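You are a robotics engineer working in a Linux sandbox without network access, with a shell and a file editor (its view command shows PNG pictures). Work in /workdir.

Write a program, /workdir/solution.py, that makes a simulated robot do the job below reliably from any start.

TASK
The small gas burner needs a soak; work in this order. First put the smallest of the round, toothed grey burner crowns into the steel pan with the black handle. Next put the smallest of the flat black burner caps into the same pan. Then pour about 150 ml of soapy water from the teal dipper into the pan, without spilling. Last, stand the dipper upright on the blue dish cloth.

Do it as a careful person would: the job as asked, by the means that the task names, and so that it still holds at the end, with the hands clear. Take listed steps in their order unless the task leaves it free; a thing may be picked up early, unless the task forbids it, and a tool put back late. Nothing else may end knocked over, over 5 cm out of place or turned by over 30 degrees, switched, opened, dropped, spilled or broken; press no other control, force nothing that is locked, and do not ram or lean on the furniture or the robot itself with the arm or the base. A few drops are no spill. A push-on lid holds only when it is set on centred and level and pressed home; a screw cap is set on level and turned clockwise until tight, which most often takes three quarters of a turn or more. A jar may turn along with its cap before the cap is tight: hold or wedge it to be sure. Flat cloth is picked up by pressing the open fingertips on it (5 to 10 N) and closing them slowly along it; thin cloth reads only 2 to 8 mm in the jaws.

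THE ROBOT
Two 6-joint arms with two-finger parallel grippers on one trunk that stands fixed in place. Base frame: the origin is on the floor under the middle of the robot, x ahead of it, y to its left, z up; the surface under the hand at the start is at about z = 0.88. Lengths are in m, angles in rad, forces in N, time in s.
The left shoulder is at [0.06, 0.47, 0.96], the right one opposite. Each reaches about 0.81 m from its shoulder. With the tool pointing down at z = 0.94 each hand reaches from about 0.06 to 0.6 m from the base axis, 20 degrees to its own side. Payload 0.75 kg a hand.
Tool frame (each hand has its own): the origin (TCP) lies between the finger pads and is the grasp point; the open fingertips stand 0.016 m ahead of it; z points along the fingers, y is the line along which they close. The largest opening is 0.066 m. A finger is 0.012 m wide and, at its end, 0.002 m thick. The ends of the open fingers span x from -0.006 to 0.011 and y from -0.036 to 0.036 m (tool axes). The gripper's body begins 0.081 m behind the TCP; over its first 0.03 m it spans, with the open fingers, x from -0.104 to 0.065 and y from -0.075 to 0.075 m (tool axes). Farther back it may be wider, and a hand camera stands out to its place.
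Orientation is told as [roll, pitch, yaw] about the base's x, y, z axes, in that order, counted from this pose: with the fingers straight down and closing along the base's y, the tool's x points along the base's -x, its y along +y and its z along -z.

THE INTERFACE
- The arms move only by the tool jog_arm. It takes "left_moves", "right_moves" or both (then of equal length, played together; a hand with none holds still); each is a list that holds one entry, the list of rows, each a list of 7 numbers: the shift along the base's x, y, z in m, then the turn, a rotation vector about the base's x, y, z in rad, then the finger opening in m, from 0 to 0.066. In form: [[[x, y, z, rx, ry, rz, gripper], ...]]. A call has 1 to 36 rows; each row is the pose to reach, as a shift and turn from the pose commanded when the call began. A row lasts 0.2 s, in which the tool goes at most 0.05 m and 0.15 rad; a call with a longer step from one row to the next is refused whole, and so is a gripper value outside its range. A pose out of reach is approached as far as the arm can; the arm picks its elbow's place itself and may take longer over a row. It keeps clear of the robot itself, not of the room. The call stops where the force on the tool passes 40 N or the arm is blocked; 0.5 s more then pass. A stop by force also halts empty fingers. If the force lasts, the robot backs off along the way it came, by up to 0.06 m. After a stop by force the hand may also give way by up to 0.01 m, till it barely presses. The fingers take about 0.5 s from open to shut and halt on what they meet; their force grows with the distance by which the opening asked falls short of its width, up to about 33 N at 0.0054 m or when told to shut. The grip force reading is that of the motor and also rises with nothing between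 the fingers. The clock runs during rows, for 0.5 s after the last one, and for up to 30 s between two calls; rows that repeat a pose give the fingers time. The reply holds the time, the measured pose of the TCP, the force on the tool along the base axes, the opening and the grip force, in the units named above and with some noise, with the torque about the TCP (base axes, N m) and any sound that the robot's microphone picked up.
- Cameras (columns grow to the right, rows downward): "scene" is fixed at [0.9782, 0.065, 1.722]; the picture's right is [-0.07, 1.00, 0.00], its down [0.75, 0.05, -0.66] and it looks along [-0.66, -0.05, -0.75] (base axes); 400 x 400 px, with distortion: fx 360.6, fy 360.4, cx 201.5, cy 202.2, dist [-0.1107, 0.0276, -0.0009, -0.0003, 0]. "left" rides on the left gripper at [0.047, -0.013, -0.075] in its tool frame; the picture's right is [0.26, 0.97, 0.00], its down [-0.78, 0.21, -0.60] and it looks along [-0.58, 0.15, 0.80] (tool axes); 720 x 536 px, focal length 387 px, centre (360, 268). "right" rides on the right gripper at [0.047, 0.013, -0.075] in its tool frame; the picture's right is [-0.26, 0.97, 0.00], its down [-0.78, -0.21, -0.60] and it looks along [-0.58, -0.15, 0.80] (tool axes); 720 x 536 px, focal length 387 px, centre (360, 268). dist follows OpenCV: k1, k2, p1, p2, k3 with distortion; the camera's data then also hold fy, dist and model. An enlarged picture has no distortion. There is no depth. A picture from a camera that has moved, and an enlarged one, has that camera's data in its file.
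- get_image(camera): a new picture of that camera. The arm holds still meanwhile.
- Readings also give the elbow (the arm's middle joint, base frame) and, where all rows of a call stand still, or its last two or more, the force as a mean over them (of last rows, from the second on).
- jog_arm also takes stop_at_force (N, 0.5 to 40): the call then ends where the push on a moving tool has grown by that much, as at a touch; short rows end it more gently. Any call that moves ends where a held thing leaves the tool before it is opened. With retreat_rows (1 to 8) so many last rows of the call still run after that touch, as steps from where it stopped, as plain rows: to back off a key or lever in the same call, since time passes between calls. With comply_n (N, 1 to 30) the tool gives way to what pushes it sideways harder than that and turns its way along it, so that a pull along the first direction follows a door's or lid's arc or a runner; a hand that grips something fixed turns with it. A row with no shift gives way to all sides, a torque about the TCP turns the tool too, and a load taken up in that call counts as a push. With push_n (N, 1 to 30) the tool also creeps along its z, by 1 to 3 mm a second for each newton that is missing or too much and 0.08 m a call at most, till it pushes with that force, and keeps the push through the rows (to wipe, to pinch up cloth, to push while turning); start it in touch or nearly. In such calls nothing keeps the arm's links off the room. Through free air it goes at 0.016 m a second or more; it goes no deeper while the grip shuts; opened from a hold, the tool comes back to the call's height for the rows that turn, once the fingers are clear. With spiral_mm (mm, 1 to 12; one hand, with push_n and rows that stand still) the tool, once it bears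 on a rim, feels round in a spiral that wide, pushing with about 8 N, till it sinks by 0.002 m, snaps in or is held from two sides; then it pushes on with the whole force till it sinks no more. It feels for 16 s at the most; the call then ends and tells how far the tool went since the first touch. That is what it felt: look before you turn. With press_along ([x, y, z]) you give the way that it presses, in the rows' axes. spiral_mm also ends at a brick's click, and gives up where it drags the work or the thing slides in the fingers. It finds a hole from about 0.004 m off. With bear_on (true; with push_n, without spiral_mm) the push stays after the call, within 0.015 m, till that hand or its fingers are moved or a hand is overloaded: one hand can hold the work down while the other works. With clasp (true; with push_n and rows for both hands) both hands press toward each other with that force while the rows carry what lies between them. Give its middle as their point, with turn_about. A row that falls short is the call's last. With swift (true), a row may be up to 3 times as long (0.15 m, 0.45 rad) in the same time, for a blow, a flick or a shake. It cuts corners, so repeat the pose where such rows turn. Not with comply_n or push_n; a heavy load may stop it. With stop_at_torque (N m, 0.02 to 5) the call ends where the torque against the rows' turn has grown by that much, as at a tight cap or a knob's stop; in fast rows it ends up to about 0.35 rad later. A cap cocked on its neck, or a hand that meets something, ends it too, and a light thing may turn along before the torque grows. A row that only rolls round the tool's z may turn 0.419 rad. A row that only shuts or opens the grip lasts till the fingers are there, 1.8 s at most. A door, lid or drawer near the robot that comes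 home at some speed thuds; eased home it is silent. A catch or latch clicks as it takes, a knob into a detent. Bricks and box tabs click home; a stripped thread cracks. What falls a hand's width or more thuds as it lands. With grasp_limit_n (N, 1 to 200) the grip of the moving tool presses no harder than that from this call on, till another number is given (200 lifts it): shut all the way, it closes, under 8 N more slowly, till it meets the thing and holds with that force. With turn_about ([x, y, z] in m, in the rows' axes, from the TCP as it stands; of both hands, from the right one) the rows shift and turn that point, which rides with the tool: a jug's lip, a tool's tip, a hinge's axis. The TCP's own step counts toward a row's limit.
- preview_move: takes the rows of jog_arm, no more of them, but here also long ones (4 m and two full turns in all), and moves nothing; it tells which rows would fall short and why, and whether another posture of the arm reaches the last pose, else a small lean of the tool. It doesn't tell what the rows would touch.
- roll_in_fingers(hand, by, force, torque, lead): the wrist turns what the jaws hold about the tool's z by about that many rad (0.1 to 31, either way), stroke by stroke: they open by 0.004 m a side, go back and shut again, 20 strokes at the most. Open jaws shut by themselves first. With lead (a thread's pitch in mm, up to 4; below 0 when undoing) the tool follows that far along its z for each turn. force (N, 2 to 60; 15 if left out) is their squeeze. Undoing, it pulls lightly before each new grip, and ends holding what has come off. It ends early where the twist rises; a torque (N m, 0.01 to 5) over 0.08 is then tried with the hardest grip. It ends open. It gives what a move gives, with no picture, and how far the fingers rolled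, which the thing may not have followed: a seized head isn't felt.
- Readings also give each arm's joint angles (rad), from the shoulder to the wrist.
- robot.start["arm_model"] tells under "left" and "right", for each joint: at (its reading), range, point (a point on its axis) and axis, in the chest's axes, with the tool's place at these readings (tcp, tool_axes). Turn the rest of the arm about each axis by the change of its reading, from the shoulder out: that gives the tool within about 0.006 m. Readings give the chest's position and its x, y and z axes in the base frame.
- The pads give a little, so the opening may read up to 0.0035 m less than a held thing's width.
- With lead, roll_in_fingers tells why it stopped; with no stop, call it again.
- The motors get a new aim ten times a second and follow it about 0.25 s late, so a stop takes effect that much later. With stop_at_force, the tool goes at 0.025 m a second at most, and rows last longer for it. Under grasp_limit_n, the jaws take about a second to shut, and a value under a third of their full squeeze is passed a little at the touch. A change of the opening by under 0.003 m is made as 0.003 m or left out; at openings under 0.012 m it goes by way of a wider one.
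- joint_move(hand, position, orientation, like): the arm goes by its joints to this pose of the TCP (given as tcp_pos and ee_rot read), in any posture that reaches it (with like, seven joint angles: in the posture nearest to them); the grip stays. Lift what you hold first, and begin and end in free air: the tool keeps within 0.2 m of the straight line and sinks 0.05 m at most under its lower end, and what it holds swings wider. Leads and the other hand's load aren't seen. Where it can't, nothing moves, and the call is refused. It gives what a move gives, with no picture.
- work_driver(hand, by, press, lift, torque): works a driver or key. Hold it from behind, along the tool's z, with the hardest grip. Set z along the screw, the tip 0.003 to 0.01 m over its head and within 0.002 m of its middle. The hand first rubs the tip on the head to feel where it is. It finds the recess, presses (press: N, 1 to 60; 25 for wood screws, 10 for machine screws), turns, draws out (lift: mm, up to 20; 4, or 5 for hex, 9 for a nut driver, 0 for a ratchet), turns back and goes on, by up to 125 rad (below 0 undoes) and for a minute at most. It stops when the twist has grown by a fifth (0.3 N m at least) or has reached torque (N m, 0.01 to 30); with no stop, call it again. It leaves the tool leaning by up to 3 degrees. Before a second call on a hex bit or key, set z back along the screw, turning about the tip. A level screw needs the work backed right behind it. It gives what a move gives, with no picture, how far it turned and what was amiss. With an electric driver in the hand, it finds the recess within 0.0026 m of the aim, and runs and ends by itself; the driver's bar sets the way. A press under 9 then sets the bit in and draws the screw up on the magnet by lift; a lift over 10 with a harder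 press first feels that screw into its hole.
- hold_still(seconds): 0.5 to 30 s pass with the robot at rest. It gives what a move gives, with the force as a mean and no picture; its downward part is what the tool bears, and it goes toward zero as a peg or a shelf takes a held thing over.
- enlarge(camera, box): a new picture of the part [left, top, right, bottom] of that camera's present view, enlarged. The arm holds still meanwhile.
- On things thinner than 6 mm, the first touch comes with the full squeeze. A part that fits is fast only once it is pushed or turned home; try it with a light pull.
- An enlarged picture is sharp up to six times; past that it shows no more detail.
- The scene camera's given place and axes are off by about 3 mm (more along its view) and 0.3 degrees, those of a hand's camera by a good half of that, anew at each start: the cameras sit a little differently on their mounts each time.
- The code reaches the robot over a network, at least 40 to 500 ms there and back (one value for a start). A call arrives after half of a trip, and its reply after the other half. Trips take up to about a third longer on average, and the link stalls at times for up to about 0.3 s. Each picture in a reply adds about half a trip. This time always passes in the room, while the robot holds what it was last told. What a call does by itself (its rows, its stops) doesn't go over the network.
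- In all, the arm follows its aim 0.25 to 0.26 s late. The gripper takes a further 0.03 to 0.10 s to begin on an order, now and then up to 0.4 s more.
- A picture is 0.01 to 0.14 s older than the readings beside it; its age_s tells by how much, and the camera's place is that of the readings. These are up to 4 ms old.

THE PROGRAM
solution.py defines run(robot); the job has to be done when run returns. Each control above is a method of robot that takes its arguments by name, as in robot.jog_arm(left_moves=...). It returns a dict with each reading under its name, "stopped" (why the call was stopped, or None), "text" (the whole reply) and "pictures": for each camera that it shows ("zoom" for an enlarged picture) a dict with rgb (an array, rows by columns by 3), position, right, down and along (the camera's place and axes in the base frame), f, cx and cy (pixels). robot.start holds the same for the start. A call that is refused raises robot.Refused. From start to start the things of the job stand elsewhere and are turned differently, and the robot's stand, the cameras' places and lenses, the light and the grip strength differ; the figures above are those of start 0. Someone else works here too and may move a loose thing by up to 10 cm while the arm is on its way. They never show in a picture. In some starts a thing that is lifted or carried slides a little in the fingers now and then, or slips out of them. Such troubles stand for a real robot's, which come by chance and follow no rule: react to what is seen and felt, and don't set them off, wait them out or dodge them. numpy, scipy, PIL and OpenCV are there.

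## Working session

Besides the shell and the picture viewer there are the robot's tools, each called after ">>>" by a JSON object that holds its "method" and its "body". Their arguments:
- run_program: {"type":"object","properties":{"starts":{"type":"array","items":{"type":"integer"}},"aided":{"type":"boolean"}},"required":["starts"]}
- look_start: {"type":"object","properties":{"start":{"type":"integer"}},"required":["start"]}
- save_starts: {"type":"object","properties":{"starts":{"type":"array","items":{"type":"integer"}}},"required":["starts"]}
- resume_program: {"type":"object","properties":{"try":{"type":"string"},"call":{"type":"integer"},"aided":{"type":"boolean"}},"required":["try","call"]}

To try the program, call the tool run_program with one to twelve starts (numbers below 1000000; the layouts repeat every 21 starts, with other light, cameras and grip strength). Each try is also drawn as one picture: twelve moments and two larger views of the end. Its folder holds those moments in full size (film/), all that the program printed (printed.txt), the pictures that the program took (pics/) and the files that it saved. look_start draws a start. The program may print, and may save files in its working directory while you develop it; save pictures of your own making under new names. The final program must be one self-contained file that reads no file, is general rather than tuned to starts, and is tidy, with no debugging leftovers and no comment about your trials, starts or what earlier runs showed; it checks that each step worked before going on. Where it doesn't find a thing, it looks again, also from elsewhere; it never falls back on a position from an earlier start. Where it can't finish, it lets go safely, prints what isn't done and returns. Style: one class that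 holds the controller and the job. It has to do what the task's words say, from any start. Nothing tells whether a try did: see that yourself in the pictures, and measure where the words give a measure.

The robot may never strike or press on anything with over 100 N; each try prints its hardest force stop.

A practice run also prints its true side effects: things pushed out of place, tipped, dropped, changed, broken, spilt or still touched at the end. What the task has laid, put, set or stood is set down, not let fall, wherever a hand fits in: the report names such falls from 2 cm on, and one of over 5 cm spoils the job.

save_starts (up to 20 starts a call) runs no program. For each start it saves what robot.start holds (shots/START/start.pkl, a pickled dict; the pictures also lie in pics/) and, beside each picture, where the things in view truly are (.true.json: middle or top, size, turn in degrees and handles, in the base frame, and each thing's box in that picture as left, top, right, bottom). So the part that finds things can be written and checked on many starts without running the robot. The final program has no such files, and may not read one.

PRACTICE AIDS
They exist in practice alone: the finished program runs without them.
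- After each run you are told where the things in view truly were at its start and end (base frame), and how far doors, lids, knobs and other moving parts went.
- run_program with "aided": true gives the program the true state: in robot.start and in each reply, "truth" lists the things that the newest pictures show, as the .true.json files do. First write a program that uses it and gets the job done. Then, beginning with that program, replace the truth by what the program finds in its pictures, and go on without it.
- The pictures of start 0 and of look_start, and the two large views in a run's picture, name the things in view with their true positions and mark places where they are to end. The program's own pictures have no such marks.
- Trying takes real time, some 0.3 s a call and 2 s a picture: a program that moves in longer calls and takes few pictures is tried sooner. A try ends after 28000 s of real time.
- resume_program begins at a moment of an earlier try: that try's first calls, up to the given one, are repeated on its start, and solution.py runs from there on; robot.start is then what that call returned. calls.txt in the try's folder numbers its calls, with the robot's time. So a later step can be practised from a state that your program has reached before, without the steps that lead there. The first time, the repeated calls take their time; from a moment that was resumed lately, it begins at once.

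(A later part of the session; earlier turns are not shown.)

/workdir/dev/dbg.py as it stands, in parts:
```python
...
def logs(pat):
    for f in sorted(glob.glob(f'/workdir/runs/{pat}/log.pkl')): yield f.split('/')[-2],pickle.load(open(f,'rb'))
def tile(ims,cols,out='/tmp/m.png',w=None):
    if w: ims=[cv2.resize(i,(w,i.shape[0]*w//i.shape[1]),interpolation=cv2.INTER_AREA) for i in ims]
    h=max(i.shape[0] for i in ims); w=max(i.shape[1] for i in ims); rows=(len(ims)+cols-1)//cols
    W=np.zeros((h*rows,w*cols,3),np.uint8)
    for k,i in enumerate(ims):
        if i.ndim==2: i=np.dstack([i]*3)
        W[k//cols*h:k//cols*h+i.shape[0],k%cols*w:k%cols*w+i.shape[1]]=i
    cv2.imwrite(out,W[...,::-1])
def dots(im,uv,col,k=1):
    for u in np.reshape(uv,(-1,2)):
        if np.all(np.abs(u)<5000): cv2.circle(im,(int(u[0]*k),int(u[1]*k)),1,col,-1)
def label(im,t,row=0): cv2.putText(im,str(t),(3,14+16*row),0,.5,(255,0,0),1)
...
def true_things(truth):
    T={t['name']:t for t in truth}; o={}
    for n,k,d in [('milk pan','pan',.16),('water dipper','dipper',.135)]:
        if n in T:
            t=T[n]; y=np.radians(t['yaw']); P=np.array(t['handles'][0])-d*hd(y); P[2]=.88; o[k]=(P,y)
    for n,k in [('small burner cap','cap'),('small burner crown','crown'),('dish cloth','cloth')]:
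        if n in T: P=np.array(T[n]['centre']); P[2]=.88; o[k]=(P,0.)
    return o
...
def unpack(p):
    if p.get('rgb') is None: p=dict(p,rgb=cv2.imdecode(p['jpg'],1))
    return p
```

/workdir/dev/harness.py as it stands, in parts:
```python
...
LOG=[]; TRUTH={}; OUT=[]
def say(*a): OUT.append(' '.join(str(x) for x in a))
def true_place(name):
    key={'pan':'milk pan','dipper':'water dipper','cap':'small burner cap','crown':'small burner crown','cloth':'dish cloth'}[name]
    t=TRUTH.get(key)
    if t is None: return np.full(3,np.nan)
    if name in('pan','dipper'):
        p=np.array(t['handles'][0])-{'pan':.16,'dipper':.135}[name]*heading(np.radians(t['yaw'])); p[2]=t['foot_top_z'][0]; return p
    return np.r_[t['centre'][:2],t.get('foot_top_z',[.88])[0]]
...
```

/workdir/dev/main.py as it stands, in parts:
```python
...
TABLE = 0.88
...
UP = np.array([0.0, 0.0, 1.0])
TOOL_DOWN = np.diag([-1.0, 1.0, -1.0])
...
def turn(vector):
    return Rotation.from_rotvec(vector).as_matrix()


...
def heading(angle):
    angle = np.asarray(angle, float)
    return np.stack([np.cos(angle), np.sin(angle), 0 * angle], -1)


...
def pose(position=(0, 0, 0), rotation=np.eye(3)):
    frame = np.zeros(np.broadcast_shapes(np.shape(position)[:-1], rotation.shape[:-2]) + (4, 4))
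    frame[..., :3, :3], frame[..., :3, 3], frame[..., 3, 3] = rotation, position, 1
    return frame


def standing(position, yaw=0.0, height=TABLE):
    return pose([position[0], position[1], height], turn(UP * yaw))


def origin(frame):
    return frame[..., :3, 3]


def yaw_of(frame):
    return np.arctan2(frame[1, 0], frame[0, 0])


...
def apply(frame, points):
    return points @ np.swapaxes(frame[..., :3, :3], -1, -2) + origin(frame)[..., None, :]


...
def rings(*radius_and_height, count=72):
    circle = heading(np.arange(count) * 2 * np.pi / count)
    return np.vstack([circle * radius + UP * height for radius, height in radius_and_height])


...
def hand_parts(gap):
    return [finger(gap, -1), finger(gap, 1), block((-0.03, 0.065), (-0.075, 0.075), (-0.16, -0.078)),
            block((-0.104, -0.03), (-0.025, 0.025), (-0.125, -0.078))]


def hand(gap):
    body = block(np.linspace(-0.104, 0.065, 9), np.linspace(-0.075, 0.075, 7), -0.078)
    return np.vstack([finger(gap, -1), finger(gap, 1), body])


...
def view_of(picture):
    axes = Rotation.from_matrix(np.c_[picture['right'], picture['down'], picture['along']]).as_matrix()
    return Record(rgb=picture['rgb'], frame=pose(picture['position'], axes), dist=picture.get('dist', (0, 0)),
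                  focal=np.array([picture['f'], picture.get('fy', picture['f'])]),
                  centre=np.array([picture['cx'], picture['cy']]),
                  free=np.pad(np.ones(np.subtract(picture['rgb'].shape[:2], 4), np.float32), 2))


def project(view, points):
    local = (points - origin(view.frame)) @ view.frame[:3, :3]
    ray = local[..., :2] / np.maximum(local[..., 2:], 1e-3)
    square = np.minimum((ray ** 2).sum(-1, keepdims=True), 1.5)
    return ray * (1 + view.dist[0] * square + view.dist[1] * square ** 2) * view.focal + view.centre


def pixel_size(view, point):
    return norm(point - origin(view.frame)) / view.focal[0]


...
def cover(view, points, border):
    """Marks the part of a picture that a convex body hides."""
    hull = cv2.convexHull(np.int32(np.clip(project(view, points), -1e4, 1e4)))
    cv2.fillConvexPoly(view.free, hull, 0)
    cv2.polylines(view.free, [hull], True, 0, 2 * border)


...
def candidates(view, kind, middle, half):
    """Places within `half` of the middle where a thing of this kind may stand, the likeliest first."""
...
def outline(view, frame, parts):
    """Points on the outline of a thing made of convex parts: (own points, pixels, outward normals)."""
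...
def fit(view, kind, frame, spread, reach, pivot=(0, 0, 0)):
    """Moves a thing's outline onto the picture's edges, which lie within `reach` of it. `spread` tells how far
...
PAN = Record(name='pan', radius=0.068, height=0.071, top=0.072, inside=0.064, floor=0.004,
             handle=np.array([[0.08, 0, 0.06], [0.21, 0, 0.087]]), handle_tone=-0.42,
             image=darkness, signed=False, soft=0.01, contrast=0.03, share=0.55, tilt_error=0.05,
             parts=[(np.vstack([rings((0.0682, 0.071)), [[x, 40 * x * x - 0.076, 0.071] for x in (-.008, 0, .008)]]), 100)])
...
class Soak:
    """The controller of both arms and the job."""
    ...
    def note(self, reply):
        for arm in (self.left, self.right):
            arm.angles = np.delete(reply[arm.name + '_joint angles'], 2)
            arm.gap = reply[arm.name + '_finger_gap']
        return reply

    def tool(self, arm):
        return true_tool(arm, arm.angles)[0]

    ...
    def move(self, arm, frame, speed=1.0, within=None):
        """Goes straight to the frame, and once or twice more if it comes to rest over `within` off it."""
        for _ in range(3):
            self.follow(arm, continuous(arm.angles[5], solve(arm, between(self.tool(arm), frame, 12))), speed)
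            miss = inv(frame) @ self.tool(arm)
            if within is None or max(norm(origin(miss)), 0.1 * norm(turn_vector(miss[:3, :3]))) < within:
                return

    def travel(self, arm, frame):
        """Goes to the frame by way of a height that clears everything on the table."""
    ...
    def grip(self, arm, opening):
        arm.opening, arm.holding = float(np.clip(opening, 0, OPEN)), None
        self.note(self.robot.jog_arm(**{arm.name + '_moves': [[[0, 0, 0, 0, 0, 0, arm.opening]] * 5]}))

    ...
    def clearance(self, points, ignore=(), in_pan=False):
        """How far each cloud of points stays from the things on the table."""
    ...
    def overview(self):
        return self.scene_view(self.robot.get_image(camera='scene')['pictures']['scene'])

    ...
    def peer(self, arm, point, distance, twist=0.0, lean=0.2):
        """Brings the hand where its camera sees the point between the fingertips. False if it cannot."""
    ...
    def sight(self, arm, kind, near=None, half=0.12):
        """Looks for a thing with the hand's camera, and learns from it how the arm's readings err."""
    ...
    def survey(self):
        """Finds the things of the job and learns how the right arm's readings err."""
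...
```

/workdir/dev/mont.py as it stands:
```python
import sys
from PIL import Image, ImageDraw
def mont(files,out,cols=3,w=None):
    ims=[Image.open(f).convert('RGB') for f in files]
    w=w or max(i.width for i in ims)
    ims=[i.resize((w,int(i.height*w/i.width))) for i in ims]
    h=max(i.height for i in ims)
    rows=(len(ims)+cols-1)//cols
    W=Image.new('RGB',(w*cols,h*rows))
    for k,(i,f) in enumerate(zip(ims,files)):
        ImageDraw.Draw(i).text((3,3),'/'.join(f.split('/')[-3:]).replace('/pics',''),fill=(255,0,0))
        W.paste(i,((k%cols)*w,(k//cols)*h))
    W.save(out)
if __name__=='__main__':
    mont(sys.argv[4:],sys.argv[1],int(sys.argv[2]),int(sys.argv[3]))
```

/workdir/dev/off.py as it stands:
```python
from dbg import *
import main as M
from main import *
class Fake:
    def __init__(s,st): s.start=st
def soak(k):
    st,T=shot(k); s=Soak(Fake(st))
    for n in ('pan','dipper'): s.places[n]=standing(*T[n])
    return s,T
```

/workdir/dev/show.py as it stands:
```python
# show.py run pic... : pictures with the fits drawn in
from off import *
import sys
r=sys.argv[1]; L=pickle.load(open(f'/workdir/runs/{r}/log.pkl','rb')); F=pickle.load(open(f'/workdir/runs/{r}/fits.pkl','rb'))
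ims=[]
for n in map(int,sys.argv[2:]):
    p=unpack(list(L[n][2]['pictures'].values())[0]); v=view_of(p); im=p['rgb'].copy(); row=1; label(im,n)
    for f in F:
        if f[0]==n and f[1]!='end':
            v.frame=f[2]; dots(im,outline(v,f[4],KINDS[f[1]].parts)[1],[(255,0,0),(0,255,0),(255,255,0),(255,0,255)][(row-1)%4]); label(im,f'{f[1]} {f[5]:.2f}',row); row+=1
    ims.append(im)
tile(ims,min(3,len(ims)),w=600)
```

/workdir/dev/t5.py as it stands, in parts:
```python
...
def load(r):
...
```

View /tmp/m.png

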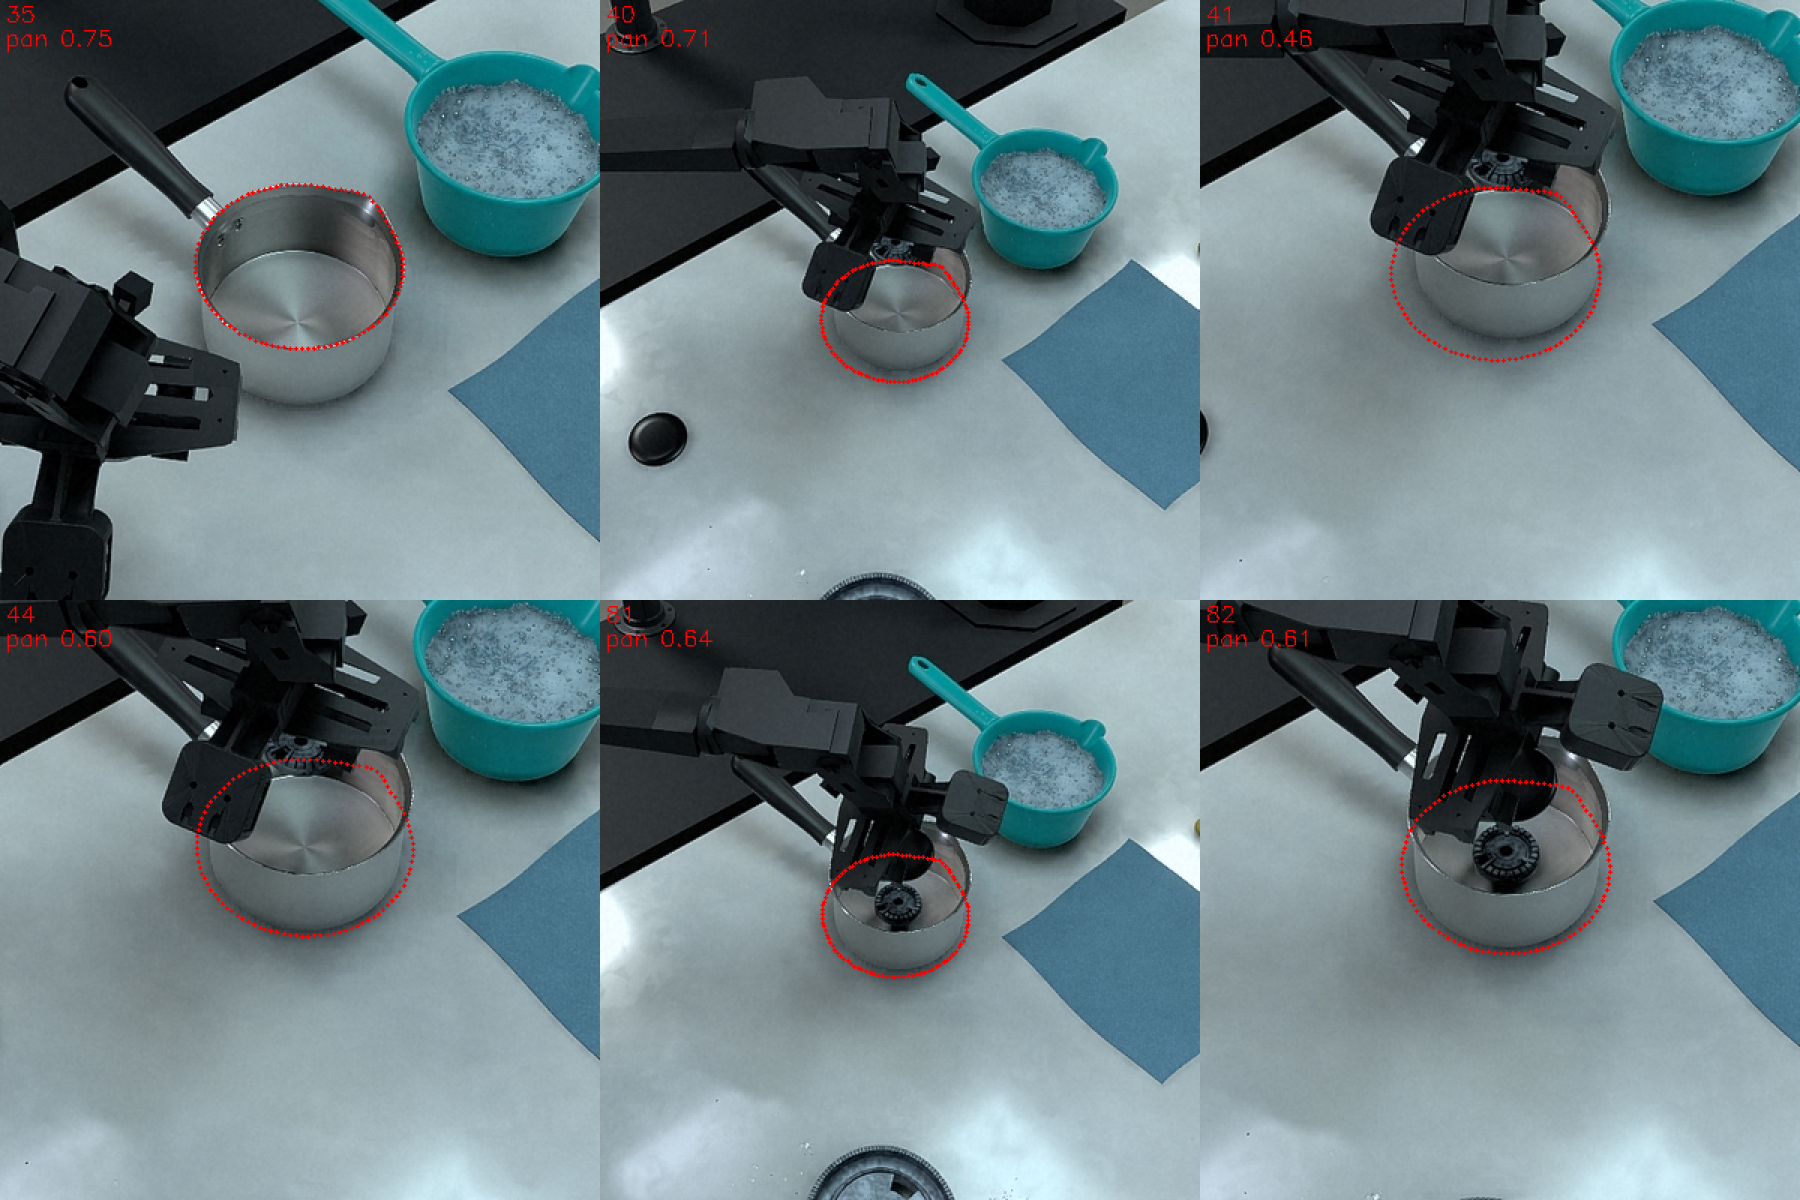

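```bash
cd /workdir && cat > dev/exp2.py <<'E'

def experiment(s):
    arm=s.right
    s.survey()
    for lean,axes in ((0,[(1,0),(-1,0),(0,1),(0,-1)]),(0.375,[(1,0),(-1,0)])):
        s.peer(arm,origin(s.places['pan']),.2,0,.15); s.sight(arm,PAN); s.sight(arm,PAN)
        P=origin(s.places['pan'])*[1,1,0]; T0=true_place('pan')
        out=np.arctan2(*(P-arm.points[1])[1::-1])
        R=turn(UP*(out+(np.pi/2 if lean else 0)))@turn([0,lean,0])@TOOL_DOWN
        if not lean: R=turn(heading(out-np.pi/2)*0.0)@R
        G=pose(P+UP*(TABLE+.012)+R[:,2]*[1,1,0]*.06,R)@pose([-.002,0,-.016])
        s.grip(arm,.054); s.travel(arm,pose(UP*.085)@G); s.move(arm,pose(UP*.075)@G,.4,.002)
        s.sight(arm,PAN); say('HOVER pic',len(LOG)-1)
        s.move(arm,pose(UP*.03)@G,.3,.002); s.sight(arm,PAN); s.move(arm,G,.3,.002); s.sight(arm,PAN)
        off=origin(s.places['pan'])-true_place('pan'); say('offset',off, 'pan moved',true_place('pan')-T0)
        for ax in axes:
            d=R@[*ax,0]*[1,1,0]; d/=norm(d); T1=true_place('pan')
            for k in (8,14,20,26):
                s.move(arm,pose(d*k/1000)@G,.2); s.overview()
                s.places['pan']=standing(true_place('pan')+off,yaw_of(s.places['pan']))
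                say('RES lean',lean,ax,k,'hand',round(1000*(origin(s.tool(arm))-origin(G))@d,1),'pan',((true_place('pan')-T1)*1000).round(1),'rel along',round(1000*(origin(s.tool(arm))-origin(G)-(true_place('pan')-T0))@d,1),'model room',round(1000*s.clearance(apply(s.tool(arm),hand(arm.gap)),ignore=['crown','cap'],in_pan=True),1))
            s.move(arm,G,.2)
        s.move(arm,pose(UP*.1)@G,.4)
E
cat dev/main.py dev/harness.py dev/exp2.py > solution.py
```

```text
(no output)
```

>>> {"method": "run_program", "body": {"starts": [20,12], "aided": true}}

```text
start 20: the program ran to its end; ended at 190 s after 125 calls; force stops 0; side effects: none; picture: runs/016_start20/film.png
truly, at the start (base frame, m): small burner crown middle [0.426, -0.32, 0.89], turned 122.0 degrees; milk pan middle [0.482, -0.081, 0.929], turned 3.0 degrees; small burner cap middle [0.403, -0.22, 0.882], turned -134.0 degrees; water dipper middle [0.427, 0.167, 0.925], turned -93.0 degrees; dish cloth middle [0.628, 0.113, 0.881], its own corners [[0.521, 0.209, 0.881], [0.529, 0.013, 0.881], [0.728, 0.02, 0.881], [0.72, 0.217, 0.881]], 100% lying open; washing up bowl middle [0.685, 0.505, 0.955], turned 0.0 degrees
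truly, at the end (base frame, m): small burner crown middle [0.426, -0.32, 0.89], turned 122.0 degrees; milk pan middle [0.472, -0.065, 0.929], turned 6.0 degrees; small burner cap middle [0.403, -0.22, 0.882], turned -134.0 degrees; water dipper middle [0.427, 0.167, 0.925], turned -93.0 degrees; dish cloth middle [0.628, 0.113, 0.881], its own corners [[0.521, 0.209, 0.881], [0.529, 0.013, 0.881], [0.728, 0.02, 0.881], [0.72, 0.217, 0.881]], 100% lying open; wok burner crown middle [0.672, -0.253, 0.891], turned -90.0 degrees; soap bar middle [0.659, -0.357, 0.893], turned -36.0 degrees; scouring sponge middle [0.774, -0.224, 0.89]; steel wool scourer middle [0.786, -0.318, 0.896]

start 12: the program ran to its end; ended at 155 s after 107 calls; force stops 0; side effects: none; picture: runs/016_start12/film.png
truly, at the start (base frame, m): small burner crown middle [0.303, -0.32, 0.89], turned -33.0 degrees; milk pan middle [0.354, -0.121, 0.929], turned -151.0 degrees; small burner cap middle [0.492, -0.328, 0.882], turned 0.0 degrees; water dipper middle [0.383, 0.194, 0.925], turned 110.0 degrees; dish cloth middle [0.628, 0.063, 0.881], its own corners [[0.521, 0.159, 0.881], [0.529, -0.037, 0.881], [0.728, -0.03, 0.881], [0.72, 0.167, 0.881]], 100% lying open; washing up bowl middle [0.685, 0.455, 0.955], turned 0.0 degrees
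truly, at the end (base frame, m): small burner crown middle [0.303, -0.32, 0.89], turned -33.0 degrees; milk pan middle [0.357, -0.117, 0.929], turned -145.0 degrees; small burner cap middle [0.492, -0.328, 0.882], turned 0.0 degrees; water dipper middle [0.383, 0.194, 0.925], turned 110.0 degrees; dish cloth middle [0.628, 0.063, 0.881], its own corners [[0.521, 0.159, 0.881], [0.529, -0.037, 0.881], [0.728, -0.03, 0.881], [0.72, 0.167, 0.881]], 100% lying open; wok burner crown middle [0.672, -0.303, 0.891], turned -90.0 degrees; scouring sponge middle [0.774, -0.274, 0.89]; soap bar middle [0.659, -0.407, 0.893], turned -36.0 degrees; dish brush middle [0.68, 0.225, 0.9], turned -4.0 degrees; steel wool scourer middle [0.786, -0.368, 0.896]
```

```bash
cd /workdir && for r in 20 12; do grep -E 'RES|HOVER|offset|sight\(right, pan|fit pan' runs/016_start$r/trace.txt | sed 's/  */ /g' | cut -c1-130 | tail -52; done
```

```text
 . fit pan pic 49 <[0.5284 0.0156 0.8778] y2 l0.8> share 0.22
 . fit pan pic 49 <[ 0.4098 -0.0863 0.8752] y1 l2.8> share 0.48
 . fit pan pic 49 <[0.4898 0.0137 0.8801] y4 l1.3> share 0.18
 . fit pan pic 49 <[0.3997 0.0017 0.88 ] y4 l0.2> share 0.27
[49-49 t67 c0.3] sight(right, pan) -> False err [-3.7 -9. 0.7] yaw 3.2 dq [ 0.7 0.3 -0.3 -8.6 1.5 -0. ] T [-10.8 5.1 0.1] m [ 0.7 
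HOVER pic 49
 . fit pan pic 53 <[0.5142 0.001 0.8768] y4 l0.6> share 0.30
 . fit pan pic 53 <[ 0.4113 -0.0827 0.8756] y1 l1.0> share 0.33
 . fit pan pic 53 <[ 0.3778 -0.0025 0.8798] y2 l0.3> share 0.20
 . fit pan pic 53 <[ 0.4772 -0.0125 0.8799] y2 l0.2> share 0.17
[53-53 t74 c0.3] sight(right, pan) -> False err [-3.7 -9. 0.7] yaw 3.2 dq [ 0.7 0.3 -0.3 -8.6 1.5 -0. ] T [-10.8 5.1 0.1] m [ 0.7 
 . fit pan pic 55 <[ 0.3514 -0.0277 0.8828] y4 l0.3> share 0.05
 . fit pan pic 55 <[ 0.4352 -0.1328 0.8859] y3 l0.9> share 0.10
[55-55 t77 c0.1] sight(right, pan) -> False err [-3.7 -9. 0.7] yaw 3.2 dq [ 0.7 0.3 -0.3 -8.6 1.5 -0. ] T [-10.8 5.1 0.1] m [ 0.7 
offset [-0.0037 -0.009 0.0007] pan moved [0. 0. 0.]
RES lean 0 (1, 0) 8 hand 6.9 pan [-0.8 -0.8 0. ] rel along 5.7 model room 4.4
RES lean 0 (1, 0) 14 hand 14.8 pan [-3.3 -2.4 0. ] rel along 10.8 model room 0.9
RES lean 0 (1, 0) 20 hand 18.7 pan [-5.7 -3.9 0. ] rel along 12.1 model room -0.4
RES lean 0 (1, 0) 26 hand 26.7 pan [-11.8 -2.4 0. ] rel along 17.0 model room -1.9
RES lean 0 (-1, 0) 8 hand 7.8 pan [7.5 4.3 0. ] rel along 7.2 model room 1.4
RES lean 0 (-1, 0) 14 hand 14.2 pan [11.5 8.3 0. ] rel along 7.9 model room 0.2
RES lean 0 (-1, 0) 20 hand 20.2 pan [14.5 12.3 0. ] rel along 9.0 model room 0.1
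RES lean 0 (-1, 0) 26 hand 26.2 pan [17.5 16.3 0. ] rel along 10.0 model room 0.2
RES lean 0 (0, 1) 8 hand 3.2 pan [-1.6 2.7 0. ] rel along -5.1 model room -3.0
RES lean 0 (0, 1) 14 hand 12.6 pan [-7.7 3.2 0. ] rel along -0.6 model room 2.7
RES lean 0 (0, 1) 20 hand 18.8 pan [-14.5 3.7 0. ] rel along 0.1 model room 4.5
RES lean 0 (0, 1) 26 hand 28.6 pan [-23.5 7. 0. ] rel along 1.1 model room 4.2
RES lean 0 (0, -1) 8 hand 9.3 pan [12.3 -7.8 0. ] rel along 10.4 model room -2.3
RES lean 0 (0, -1) 14 hand 13.1 pan [ 15. -10. 0.] rel along 10.7 model room -3.7
RES lean 0 (0, -1) 20 hand 19.8 pan [ 19.1 -15.3 0. ] rel along 10.9 model room -2.2
RES lean 0 (0, -1) 26 hand 25.8 pan [ 24.1 -19.8 0. ] rel along 10.1 model room -1.9
 . fit pan pic 94 <[ 0.41 -0.0938 0.8831] y9 l2.5> share 0.64
[94-94 t135 c0.2] sight(right, pan) -> True err [-4.8 -9.2 1.3] yaw 9.3 dq [ 0.8 0.4 -0.4 -8.6 1.4 0. ] T [-11.8 5.2 0.1] m [ 0.7 
 . fit pan pic 95 <[ 0.409 -0.0935 0.8829] y9 l2.6> share 0.73
[95-95 t135 c0.2] sight(right, pan) -> True err [-5.9 -9. 1.3] yaw 9.2 dq [ 0.8 0.5 -0.4 -8.7 1.4 0. ] T [-12.9 5.3 0. ] m [ 0.8 -
 . fit pan pic 100 <[ 0.4079 -0.0962 0.8791] y10 l0.9> share 0.87
[100-100 t150 c0.2] sight(right, pan) -> True err [-5.9 -7.8 -0.1] yaw 9.6 dq [ 1. 0.4 -0.2 -8.9 1.3 0.6] T [-13.8 7.9 -0.2] m [ 1
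HOVER pic 100
 . fit pan pic 104 <[ 0.4072 -0.0828 0.8775] y3 l0.8> share 0.28
 . fit pan pic 104 <[ 0.3817 -0.0938 0.8802] y8 l0.1> share 0.20
 . fit pan pic 104 <[ 0.3832 -0.1395 0.882 ] y10 l0.3> share 0.12
[104-104 t157 c0.2] sight(right, pan) -> False err [-5.9 -7.8 -0.1] yaw 9.6 dq [ 1. 0.4 -0.2 -8.9 1.3 0.6] T [-13.8 7.9 -0.2] m [ 
[106-106 t160 c0.0] sight(right, pan) -> False err [-4.9 -7.8 -0.1] yaw 9.6 dq [ 1. 0.4 -0.2 -8.9 1.3 0.6] T [-13.8 7.9 -0.2] m [ 
offset [-0.0049 -0.0078 -0.0001] pan moved [-0.001 0. 0. ]
RES lean 0.375 (1, 0) 8 hand 6.4 pan [0. 0. 0.] rel along 7.2 model room -12.6
RES lean 0.375 (1, 0) 14 hand 13.0 pan [ 0. -1. 0.] rel along 13.1 model room -11.6
RES lean 0.375 (1, 0) 20 hand 19.7 pan [3.2 0.5 0. ] rel along 18.4 model room -11.0
RES lean 0.375 (1, 0) 26 hand 24.7 pan [ 6. -6. 0.] rel along 17.0 model room -9.4
RES lean 0.375 (-1, 0) 8 hand 8.9 pan [-11. 9. 0.] rel along 1.6 model room -11.3
RES lean 0.375 (-1, 0) 14 hand 13.9 pan [-14.4 13.8 0. ] rel along 1.0 model room -11.9
RES lean 0.375 (-1, 0) 20 hand 17.4 pan [-17.4 15.8 0. ] rel along 0.9 model room -12.5
RES lean 0.375 (-1, 0) 26 hand 28.7 pan [-26.4 22.8 0. ] rel along 0.8 model room -10.9
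 [22-22 t33 c0.1] sight(right, pan) -> True err [-5.2 -4.9 1.9] yaw -149.7 dq [-0. 0.1 -0.1 -0.7 0.7 -0. ] T [-1.7 -2.8 0.7] m [ 0
 . fit pan pic 24 <[ 0.4166 -0.0926 0.882 ] y-151 l2.5> share 0.79
[24-24 t35 c0.1] sight(right, pan) -> True err [-4.7 -4. 0.7] yaw -150.8 dq [ 0. 0.2 -0.1 -0.7 0.6 -0.1] T [-2.3 -3.3 0.7] m [ 0.4
 . fit pan pic 25 <[ 0.415 -0.0936 0.883 ] y-150 l2.9> share 0.83
[25-25 t35 c0.1] sight(right, pan) -> True err [-5.8 -5. 1.2] yaw -149.8 dq [ 0. 0.3 -0.1 -0.8 0.4 -0. ] T [-3. -3.4 0.6] m [ 0.4 
 . fit pan pic 31 <[ 0.5296 -0.0046 0.8782] y-150 l2.3> share 0.24
 . fit pan pic 31 <[ 0.4178 -0.0925 0.88 ] y-147 l1.6> share 0.58
[31-31 t45 c0.2] sight(right, pan) -> True err [-3.5 -3.7 -0. ] yaw -147.6 dq [ 0.1 0.3 -0.1 -0.9 0.4 0.2] T [-3.5 -3.3 0.6] m [ 0
HOVER pic 31
 . fit pan pic 35 <[ 0.4193 -0.0857 0.8766] y-147 l2.7> share 0.32
 . fit pan pic 35 <[ 0.4781 -0.0522 0.8782] y-149 l0.2> share 0.37
 . fit pan pic 35 <[ 0.3735 -0.0172 0.8827] y-148 l0.4> share 0.15
[35-35 t52 c0.2] sight(right, pan) -> False err [-3.5 -3.7 -0. ] yaw -147.6 dq [ 0.1 0.3 -0.1 -0.9 0.4 0.2] T [-3.5 -3.3 0.6] m [ 
 . fit pan pic 37 <[ 0.3641 -0.0259 0.8798] y-148 l0.0> share 0.03
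 . fit pan pic 37 <[ 0.4507 -0.1281 0.8811] y-149 l0.2> share 0.08
[37-37 t54 c0.1] sight(right, pan) -> False err [-3.5 -3.7 -0. ] yaw -147.6 dq [ 0.1 0.3 -0.1 -0.9 0.4 0.2] T [-3.5 -3.3 0.6] m [ 
offset [-0.0035 -0.0037 -0. ] pan moved [0. 0. 0.]
RES lean 0 (1, 0) 8 hand 7.4 pan [0. 0. 0.] rel along 7.4 model room 2.0
RES lean 0 (1, 0) 14 hand 14.0 pan [0. 0. 0.] rel along 14.0 model room -1.7
RES lean 0 (1, 0) 20 hand 18.2 pan [-2.4 -1.6 0. ] rel along 15.5 model room -1.6
RES lean 0 (1, 0) 26 hand 26.4 pan [-7.4 -7.6 0. ] rel along 15.8 model room -0.7
RES lean 0 (-1, 0) 8 hand 8.2 pan [4.6 1.4 0. ] rel along 14.6 model room -0.1
RES lean 0 (-1, 0) 14 hand 13.2 pan [6.1 5.8 0. ] rel along 15.3 model room 1.3
RES lean 0 (-1, 0) 20 hand 20.3 pan [11.1 9.8 0. ] rel along 16.1 model room 0.3
RES lean 0 (-1, 0) 26 hand 26.3 pan [15.1 13.8 0. ] rel along 16.4 model room -0.6
RES lean 0 (0, 1) 8 hand 3.7 pan [-2. 0. 0.] rel along 1.7 model room 0.4
RES lean 0 (0, 1) 14 hand 14.3 pan [-9.5 6.3 0. ] rel along 2.4 model room -1.1
RES lean 0 (0, 1) 20 hand 19.9 pan [-12. 8. 0.] rel along 5.0 model room -2.0
RES lean 0 (0, 1) 26 hand 25.2 pan [-16.5 12.3 0. ] rel along 4.1 model room -0.9
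RES lean 0 (0, -1) 8 hand 7.8 pan [ 11. -13.7 0. ] rel along 3.7 model room 1.2
RES lean 0 (0, -1) 14 hand 15.2 pan [ 15. -16.7 0. ] rel along 6.1 model room -0.6
RES lean 0 (0, -1) 20 hand 22.0 pan [ 20.3 -22.9 0. ] rel along 4.8 model room 0.5
RES lean 0 (0, -1) 26 hand 25.6 pan [ 22.3 -23.9 0. ] rel along 6.3 model room -1.5
 . fit pan pic 76 <[ 0.428 -0.0952 0.8829] y-148 l2.7> share 0.76
[76-76 t106 c0.1] sight(right, pan) -> True err [-5.8 -5.5 1.3] yaw -147.2 dq [ 0.2 0.3 -0.1 -0.8 0.4 0. ] T [-3.4 -3.9 0.3] m [ 0
 . fit pan pic 77 <[ 0.4273 -0.095 0.8826] y-147 l2.8> share 0.79
[77-77 t106 c0.1] sight(right, pan) -> True err [-6.6 -5.3 1.2] yaw -146.9 dq [ 0.2 0.3 -0.1 -0.8 0.4 -0.2] T [-3.2 -4.5 0. ] m [ 
 . fit pan pic 83 <[ 0.429 -0.0932 0.8789] y-149 l0.4> share 0.94
[83-83 t121 c0.1] sight(right, pan) -> True err [-6.3 -2.4 -0.6] yaw -148.5 dq [ 0.5 0.3 -0.1 -1. 0.3 -0. ] T [-4.1 -5.7 -0.2] m [
HOVER pic 83
 . fit pan pic 85 <[ 0.4259 -0.0928 0.8776] y-149 l0.2> share 0.42
[85-85 t124 c0.1] sight(right, pan) -> False err [-6.3 -2.4 -0.6] yaw -148.5 dq [ 0.5 0.3 -0.1 -1. 0.3 -0. ] T [-4.1 -5.7 -0.2] m 
[88-88 t128 c0.0] sight(right, pan) -> False err [-6.3 -2.4 -0.6] yaw -148.5 dq [ 0.5 0.3 -0.1 -1. 0.3 -0. ] T [-4.1 -5.7 -0.2] m 
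offset [-0.0063 -0.0024 -0.0006] pan moved [0. 0. 0.]
RES lean 0.375 (1, 0) 8 hand 7.4 pan [0. 0. 0.] rel along 7.4 model room -10.3
RES lean 0.375 (1, 0) 14 hand 13.2 pan [0. 0. 0.] rel along 13.2 model room -12.3
RES lean 0.375 (1, 0) 20 hand 17.9 pan [ 0. -2. 0.] rel along 16.5 model room -8.6
RES lean 0.375 (1, 0) 26 hand 25.4 pan [ 4. -7. 0.] rel along 17.7 model room -9.9
RES lean 0.375 (-1, 0) 8 hand 9.0 pan [-9. 8.7 0. ] rel along 4.9 model room -11.1
RES lean 0.375 (-1, 0) 14 hand 13.2 pan [-9.5 12.1 0. ] rel along 6.4 model room -10.5
RES lean 0.375 (-1, 0) 20 hand 17.7 pan [-13.5 13.1 0. ] rel along 7.4 model room -9.9
RES lean 0.375 (-1, 0) 26 hand 25.2 pan [-17.5 18.1 0. ] rel along 8.5 model room -9.1
```

```bash
cd /workdir/dev && python3 show.py 016_start20 49 94 100 && cp /tmp/m.png /tmp/a.png && python3 show.py 016_start12 31 83 85 && python3 mont.py /tmp/b.png 1 1800 /tmp/a.png /tmp/m.png
```

```text
(no output)
```

View /tmp/b.png

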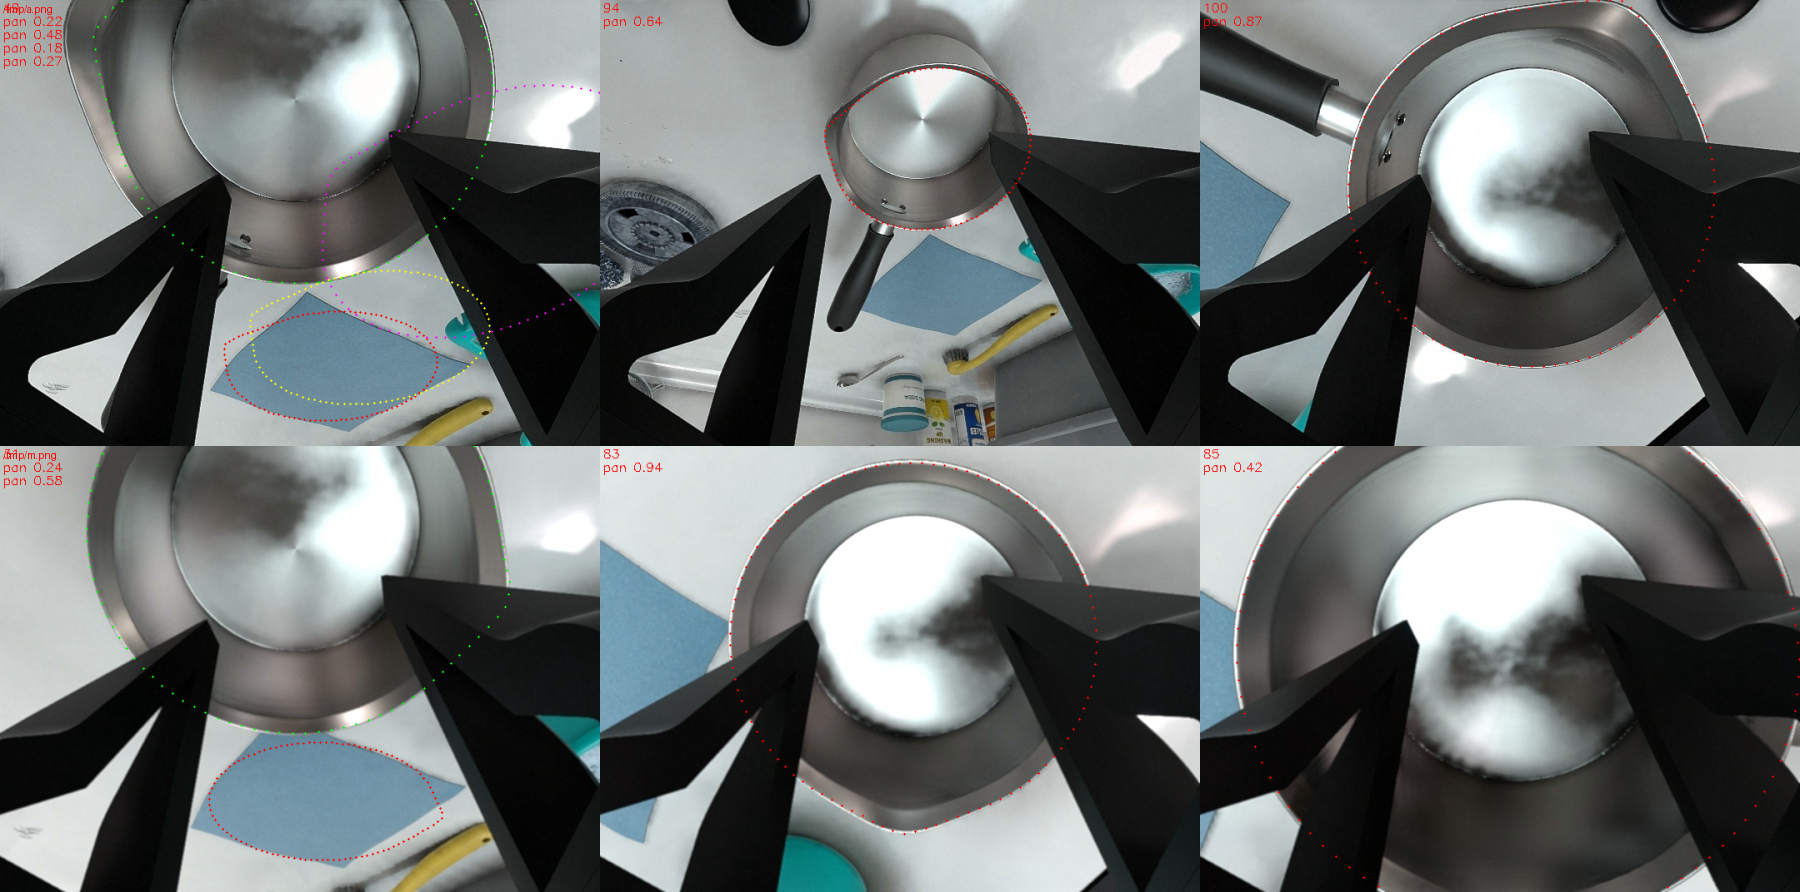

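```bash
cd /workdir/dev && cat > t13.py <<'E'
from off import *
ims=[]
for r in ['015_start44','015_start45','015_start46','015_start47','016_start20','016_start12']:
    L=pickle.load(open(f'/workdir/runs/{r}/log.pkl','rb')); F=pickle.load(open(f'/workdir/runs/{r}/fits.pkl','rb'))
    f=[f for f in F if f[1]=='pan' and f[5]>.6][0]
    p=unpack(list(L[f[0]][2]['pictures'].values())[0]); v=view_of(p); v.frame=f[2]
    c=project(v,origin(f[4])+UP*.035); h=int(.09/pixel_size(v,origin(f[4]))); x0,y0=(c-h).astype(int)
    im=cv2.resize(p['rgb'][y0:y0+2*h,x0:x0+2*h],(600,600),interpolation=cv2.INTER_CUBIC); k=300/h
    dots(im,outline(v,f[4],[(rings((0.0645,0.06),(0.0635,0.009),(0.062,0.004),(0.058,0)),50)])[1]-[x0,y0],(255,0,0),k)
    ims.append(im)
tile(ims,3)
E
python3 t13.py
```

```text
(no output)
```

View /tmp/m.png

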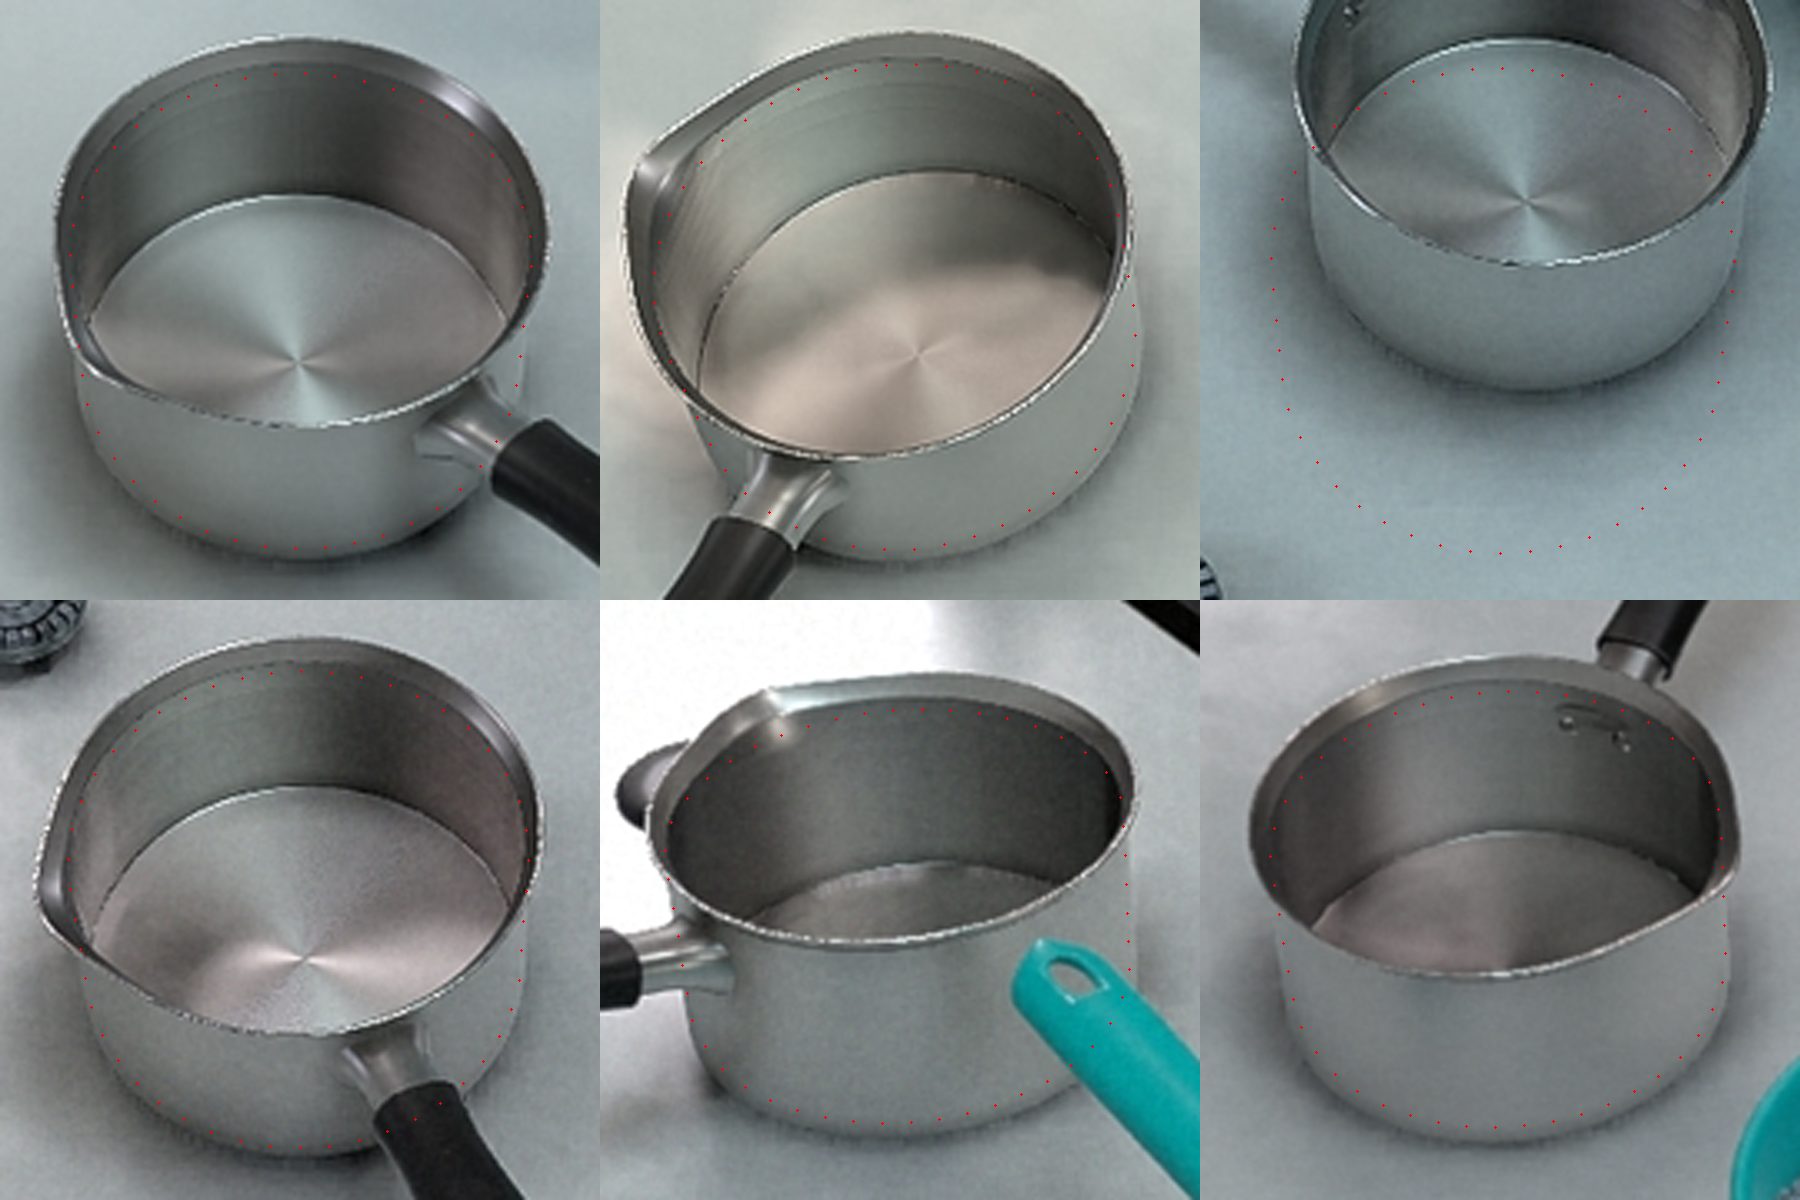

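```bash
cd /workdir/dev && cat > panset.py <<'E'
# collects scene zooms that show the pan, with the true place
from off import *
import os
out=[]
for r,L in logs('0*'):
    if int(r[:3])<5: continue
    try:
        st=L[0][2]; st=dict(st,pictures={k:unpack(p) for k,p in st['pictures'].items()}); s=Soak(Fake(st))
    except Exception as e: print(r,e); continue
    last=None
    for i,(n,k,o) in enumerate(L):
        if 'left_joint angles' in o: s.note(o)
        T=true_things(o.get('truth',[]))
        if 'zoom' in o.get('pictures',{}) and k.get('camera')=='scene' and 'pan' in T:
            p=o['pictures']['zoom']; v=view_of(unpack(p)); px=project(v,rings((.075,0),(.075,.07))+T['pan'][0])
            if px.min()<0 or px.max()>v.rgb.shape[0]: continue
            key=(np.round(s.left.angles,1).tolist(),np.round(s.right.angles,1).tolist())
            if key==last: continue
            last=key
            D=[t for t in o['truth'] if t['name']=='water dipper']
            out.append(dict(run=r,i=i,pic=p,T=T['pan'],hands=[apply(s.tool(a),q) for a in (s.left,s.right) for q in hand_parts(a.gap)],lifted=bool(D and D[0].get('foot_top_z',[0])[0]>.89),rz=s.tool(s.right)[:3,3]))
print(len(out)); pickle.dump(out,open('/tmp/panset.pkl','wb'))
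E
python3 panset.py; cat > t14.py <<'E'
from off import *
import copy
S=pickle.load(open('/tmp/panset.pkl','rb'))
on=(0.01, 0.01, 1e-6, 1e-6, 1e-6, 0.05)
V={'base':{}, 'c.06':dict(contrast=.06),'sig.03':dict(signed=True),'sig.06':dict(signed=True,contrast=.06),'sig.1':dict(signed=True,contrast=.1)}
R=[]
for d in S:
    v=view_of(unpack(d['pic']))
    for h in d['hands']: cover(v,h,3)
    P,y=d['T']; C=candidates(v,PAN,P,.12)[:5]
    tr=[c for c in C if norm((c-P)[:2])<.022][:1] or list(candidates(v,PAN,P,.018)[:1]); fa=[c for c in C if norm((c-P)[:2])>=.03][:3]
    row=[]
    for n,ch in V.items():
        K=Record(**{**vars(PAN),**ch})
        row+=[fit(v,K,standing(tr[0],y),on,.005)[1] if tr else 0, max([fit(v,K,standing(c,y),on,.005)[1] for c in fa]+[0])]
    occl=d['lifted'] or norm((d['rz']-P)[:2])<.12
    R.append([occl]+row)
R=np.array(R,float); pickle.dump(R,open('/tmp/R.pkl','wb'))
for occ in (0,1):
    X=R[R[:,0]==occ]; print('occluded' if occ else 'clear',len(X))
    for k,n in enumerate(V): print(' ',n,'true',np.percentile(X[:,1+2*k],[0,5,25,50]).round(2),'false',np.percentile(X[:,2+2*k],[50,75,95,100]).round(2),'diff',np.percentile(X[:,1+2*k]-X[:,2+2*k],[0,5,50]).round(2))
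E
time python3 t14.py
```

```text
112
clear 61
  base true [0.08 0.48 0.69 0.77] false [0.48 0.55 0.64 0.72] diff [-0.42 -0.05  0.28]
  c.06 true [0.08 0.43 0.68 0.76] false [0.29 0.37 0.51 0.59] diff [-0.38  0.05  0.44]
  sig.03 true [0.08 0.46 0.7  0.76] false [0.44 0.52 0.66 0.72] diff [-0.43  0.02  0.29]
  sig.06 true [0.08 0.42 0.7  0.75] false [0.28 0.37 0.5  0.56] diff [-0.35  0.09  0.45]
  sig.1 true [0.08 0.41 0.69 0.73] false [0.13 0.19 0.26 0.45] diff [-0.15  0.25  0.61]
occluded 51
  base true [0.5  0.56 0.64 0.77] false [0.6  0.62 0.72 0.74] diff [-0.23 -0.05  0.16]
  c.06 true [0.47 0.54 0.64 0.76] false [0.41 0.47 0.52 0.6 ] diff [0.01 0.13 0.3 ]
  sig.03 true [0.48 0.5  0.63 0.74] false [0.55 0.61 0.69 0.73] diff [-0.22 -0.08  0.21]
  sig.06 true [0.42 0.51 0.61 0.73] false [0.39 0.43 0.52 0.57] diff [-0.01  0.09  0.34]
  sig.1 true [0.37 0.49 0.57 0.7 ] false [0.17 0.2  0.28 0.37] diff [0.2  0.35 0.53]
real	1m28.520s
user	1m28.453s
sys	0m0.240s
```

```bash
cd /workdir/dev && sed -i "s/^V=.*/V={'c.1':dict(contrast=.1),'c.14':dict(contrast=.14),'sig.1':dict(signed=True,contrast=.1),'sig.14':dict(signed=True,contrast=.14)}/" t14.py && cat >> t14.py <<'E'
ims=[]
for j in np.r_[np.argsort(R[:,1])[:6],np.argsort(-R[:,2])[:2]]:
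    im=unpack(S[j]['pic'])['rgb'].copy(); im=cv2.resize(im,(450,450)); label(im,f"{S[j]['run']} {S[j]['i']} {R[j].round(2)}"); ims.append(im)
tile(ims,4)
E
python3 t14.py
```

```text
clear 61
  c.1 true [0.08 0.42 0.67 0.74] false [0.2  0.22 0.26 0.33] diff [-0.1   0.2   0.54]
  c.14 true [0.08 0.4  0.64 0.71] false [0.18 0.2  0.23 0.33] diff [-0.1   0.19  0.53]
  sig.1 true [0.08 0.41 0.69 0.73] false [0.13 0.19 0.26 0.45] diff [-0.15  0.25  0.61]
  sig.14 true [0.08 0.38 0.67 0.7 ] false [0.09 0.13 0.22 0.42] diff [-0.03  0.25  0.61]
occluded 51
  c.1 true [0.43 0.54 0.62 0.73] false [0.22 0.25 0.35 0.42] diff [0.21 0.26 0.5 ]
  c.14 true [0.33 0.46 0.59 0.72] false [0.18 0.22 0.3  0.35] diff [0.12 0.29 0.48]
  sig.1 true [0.37 0.49 0.57 0.7 ] false [0.17 0.2  0.28 0.37] diff [0.2  0.35 0.53]
  sig.14 true [0.32 0.47 0.54 0.68] false [0.13 0.16 0.25 0.53] diff [0.02 0.33 0.56]
```

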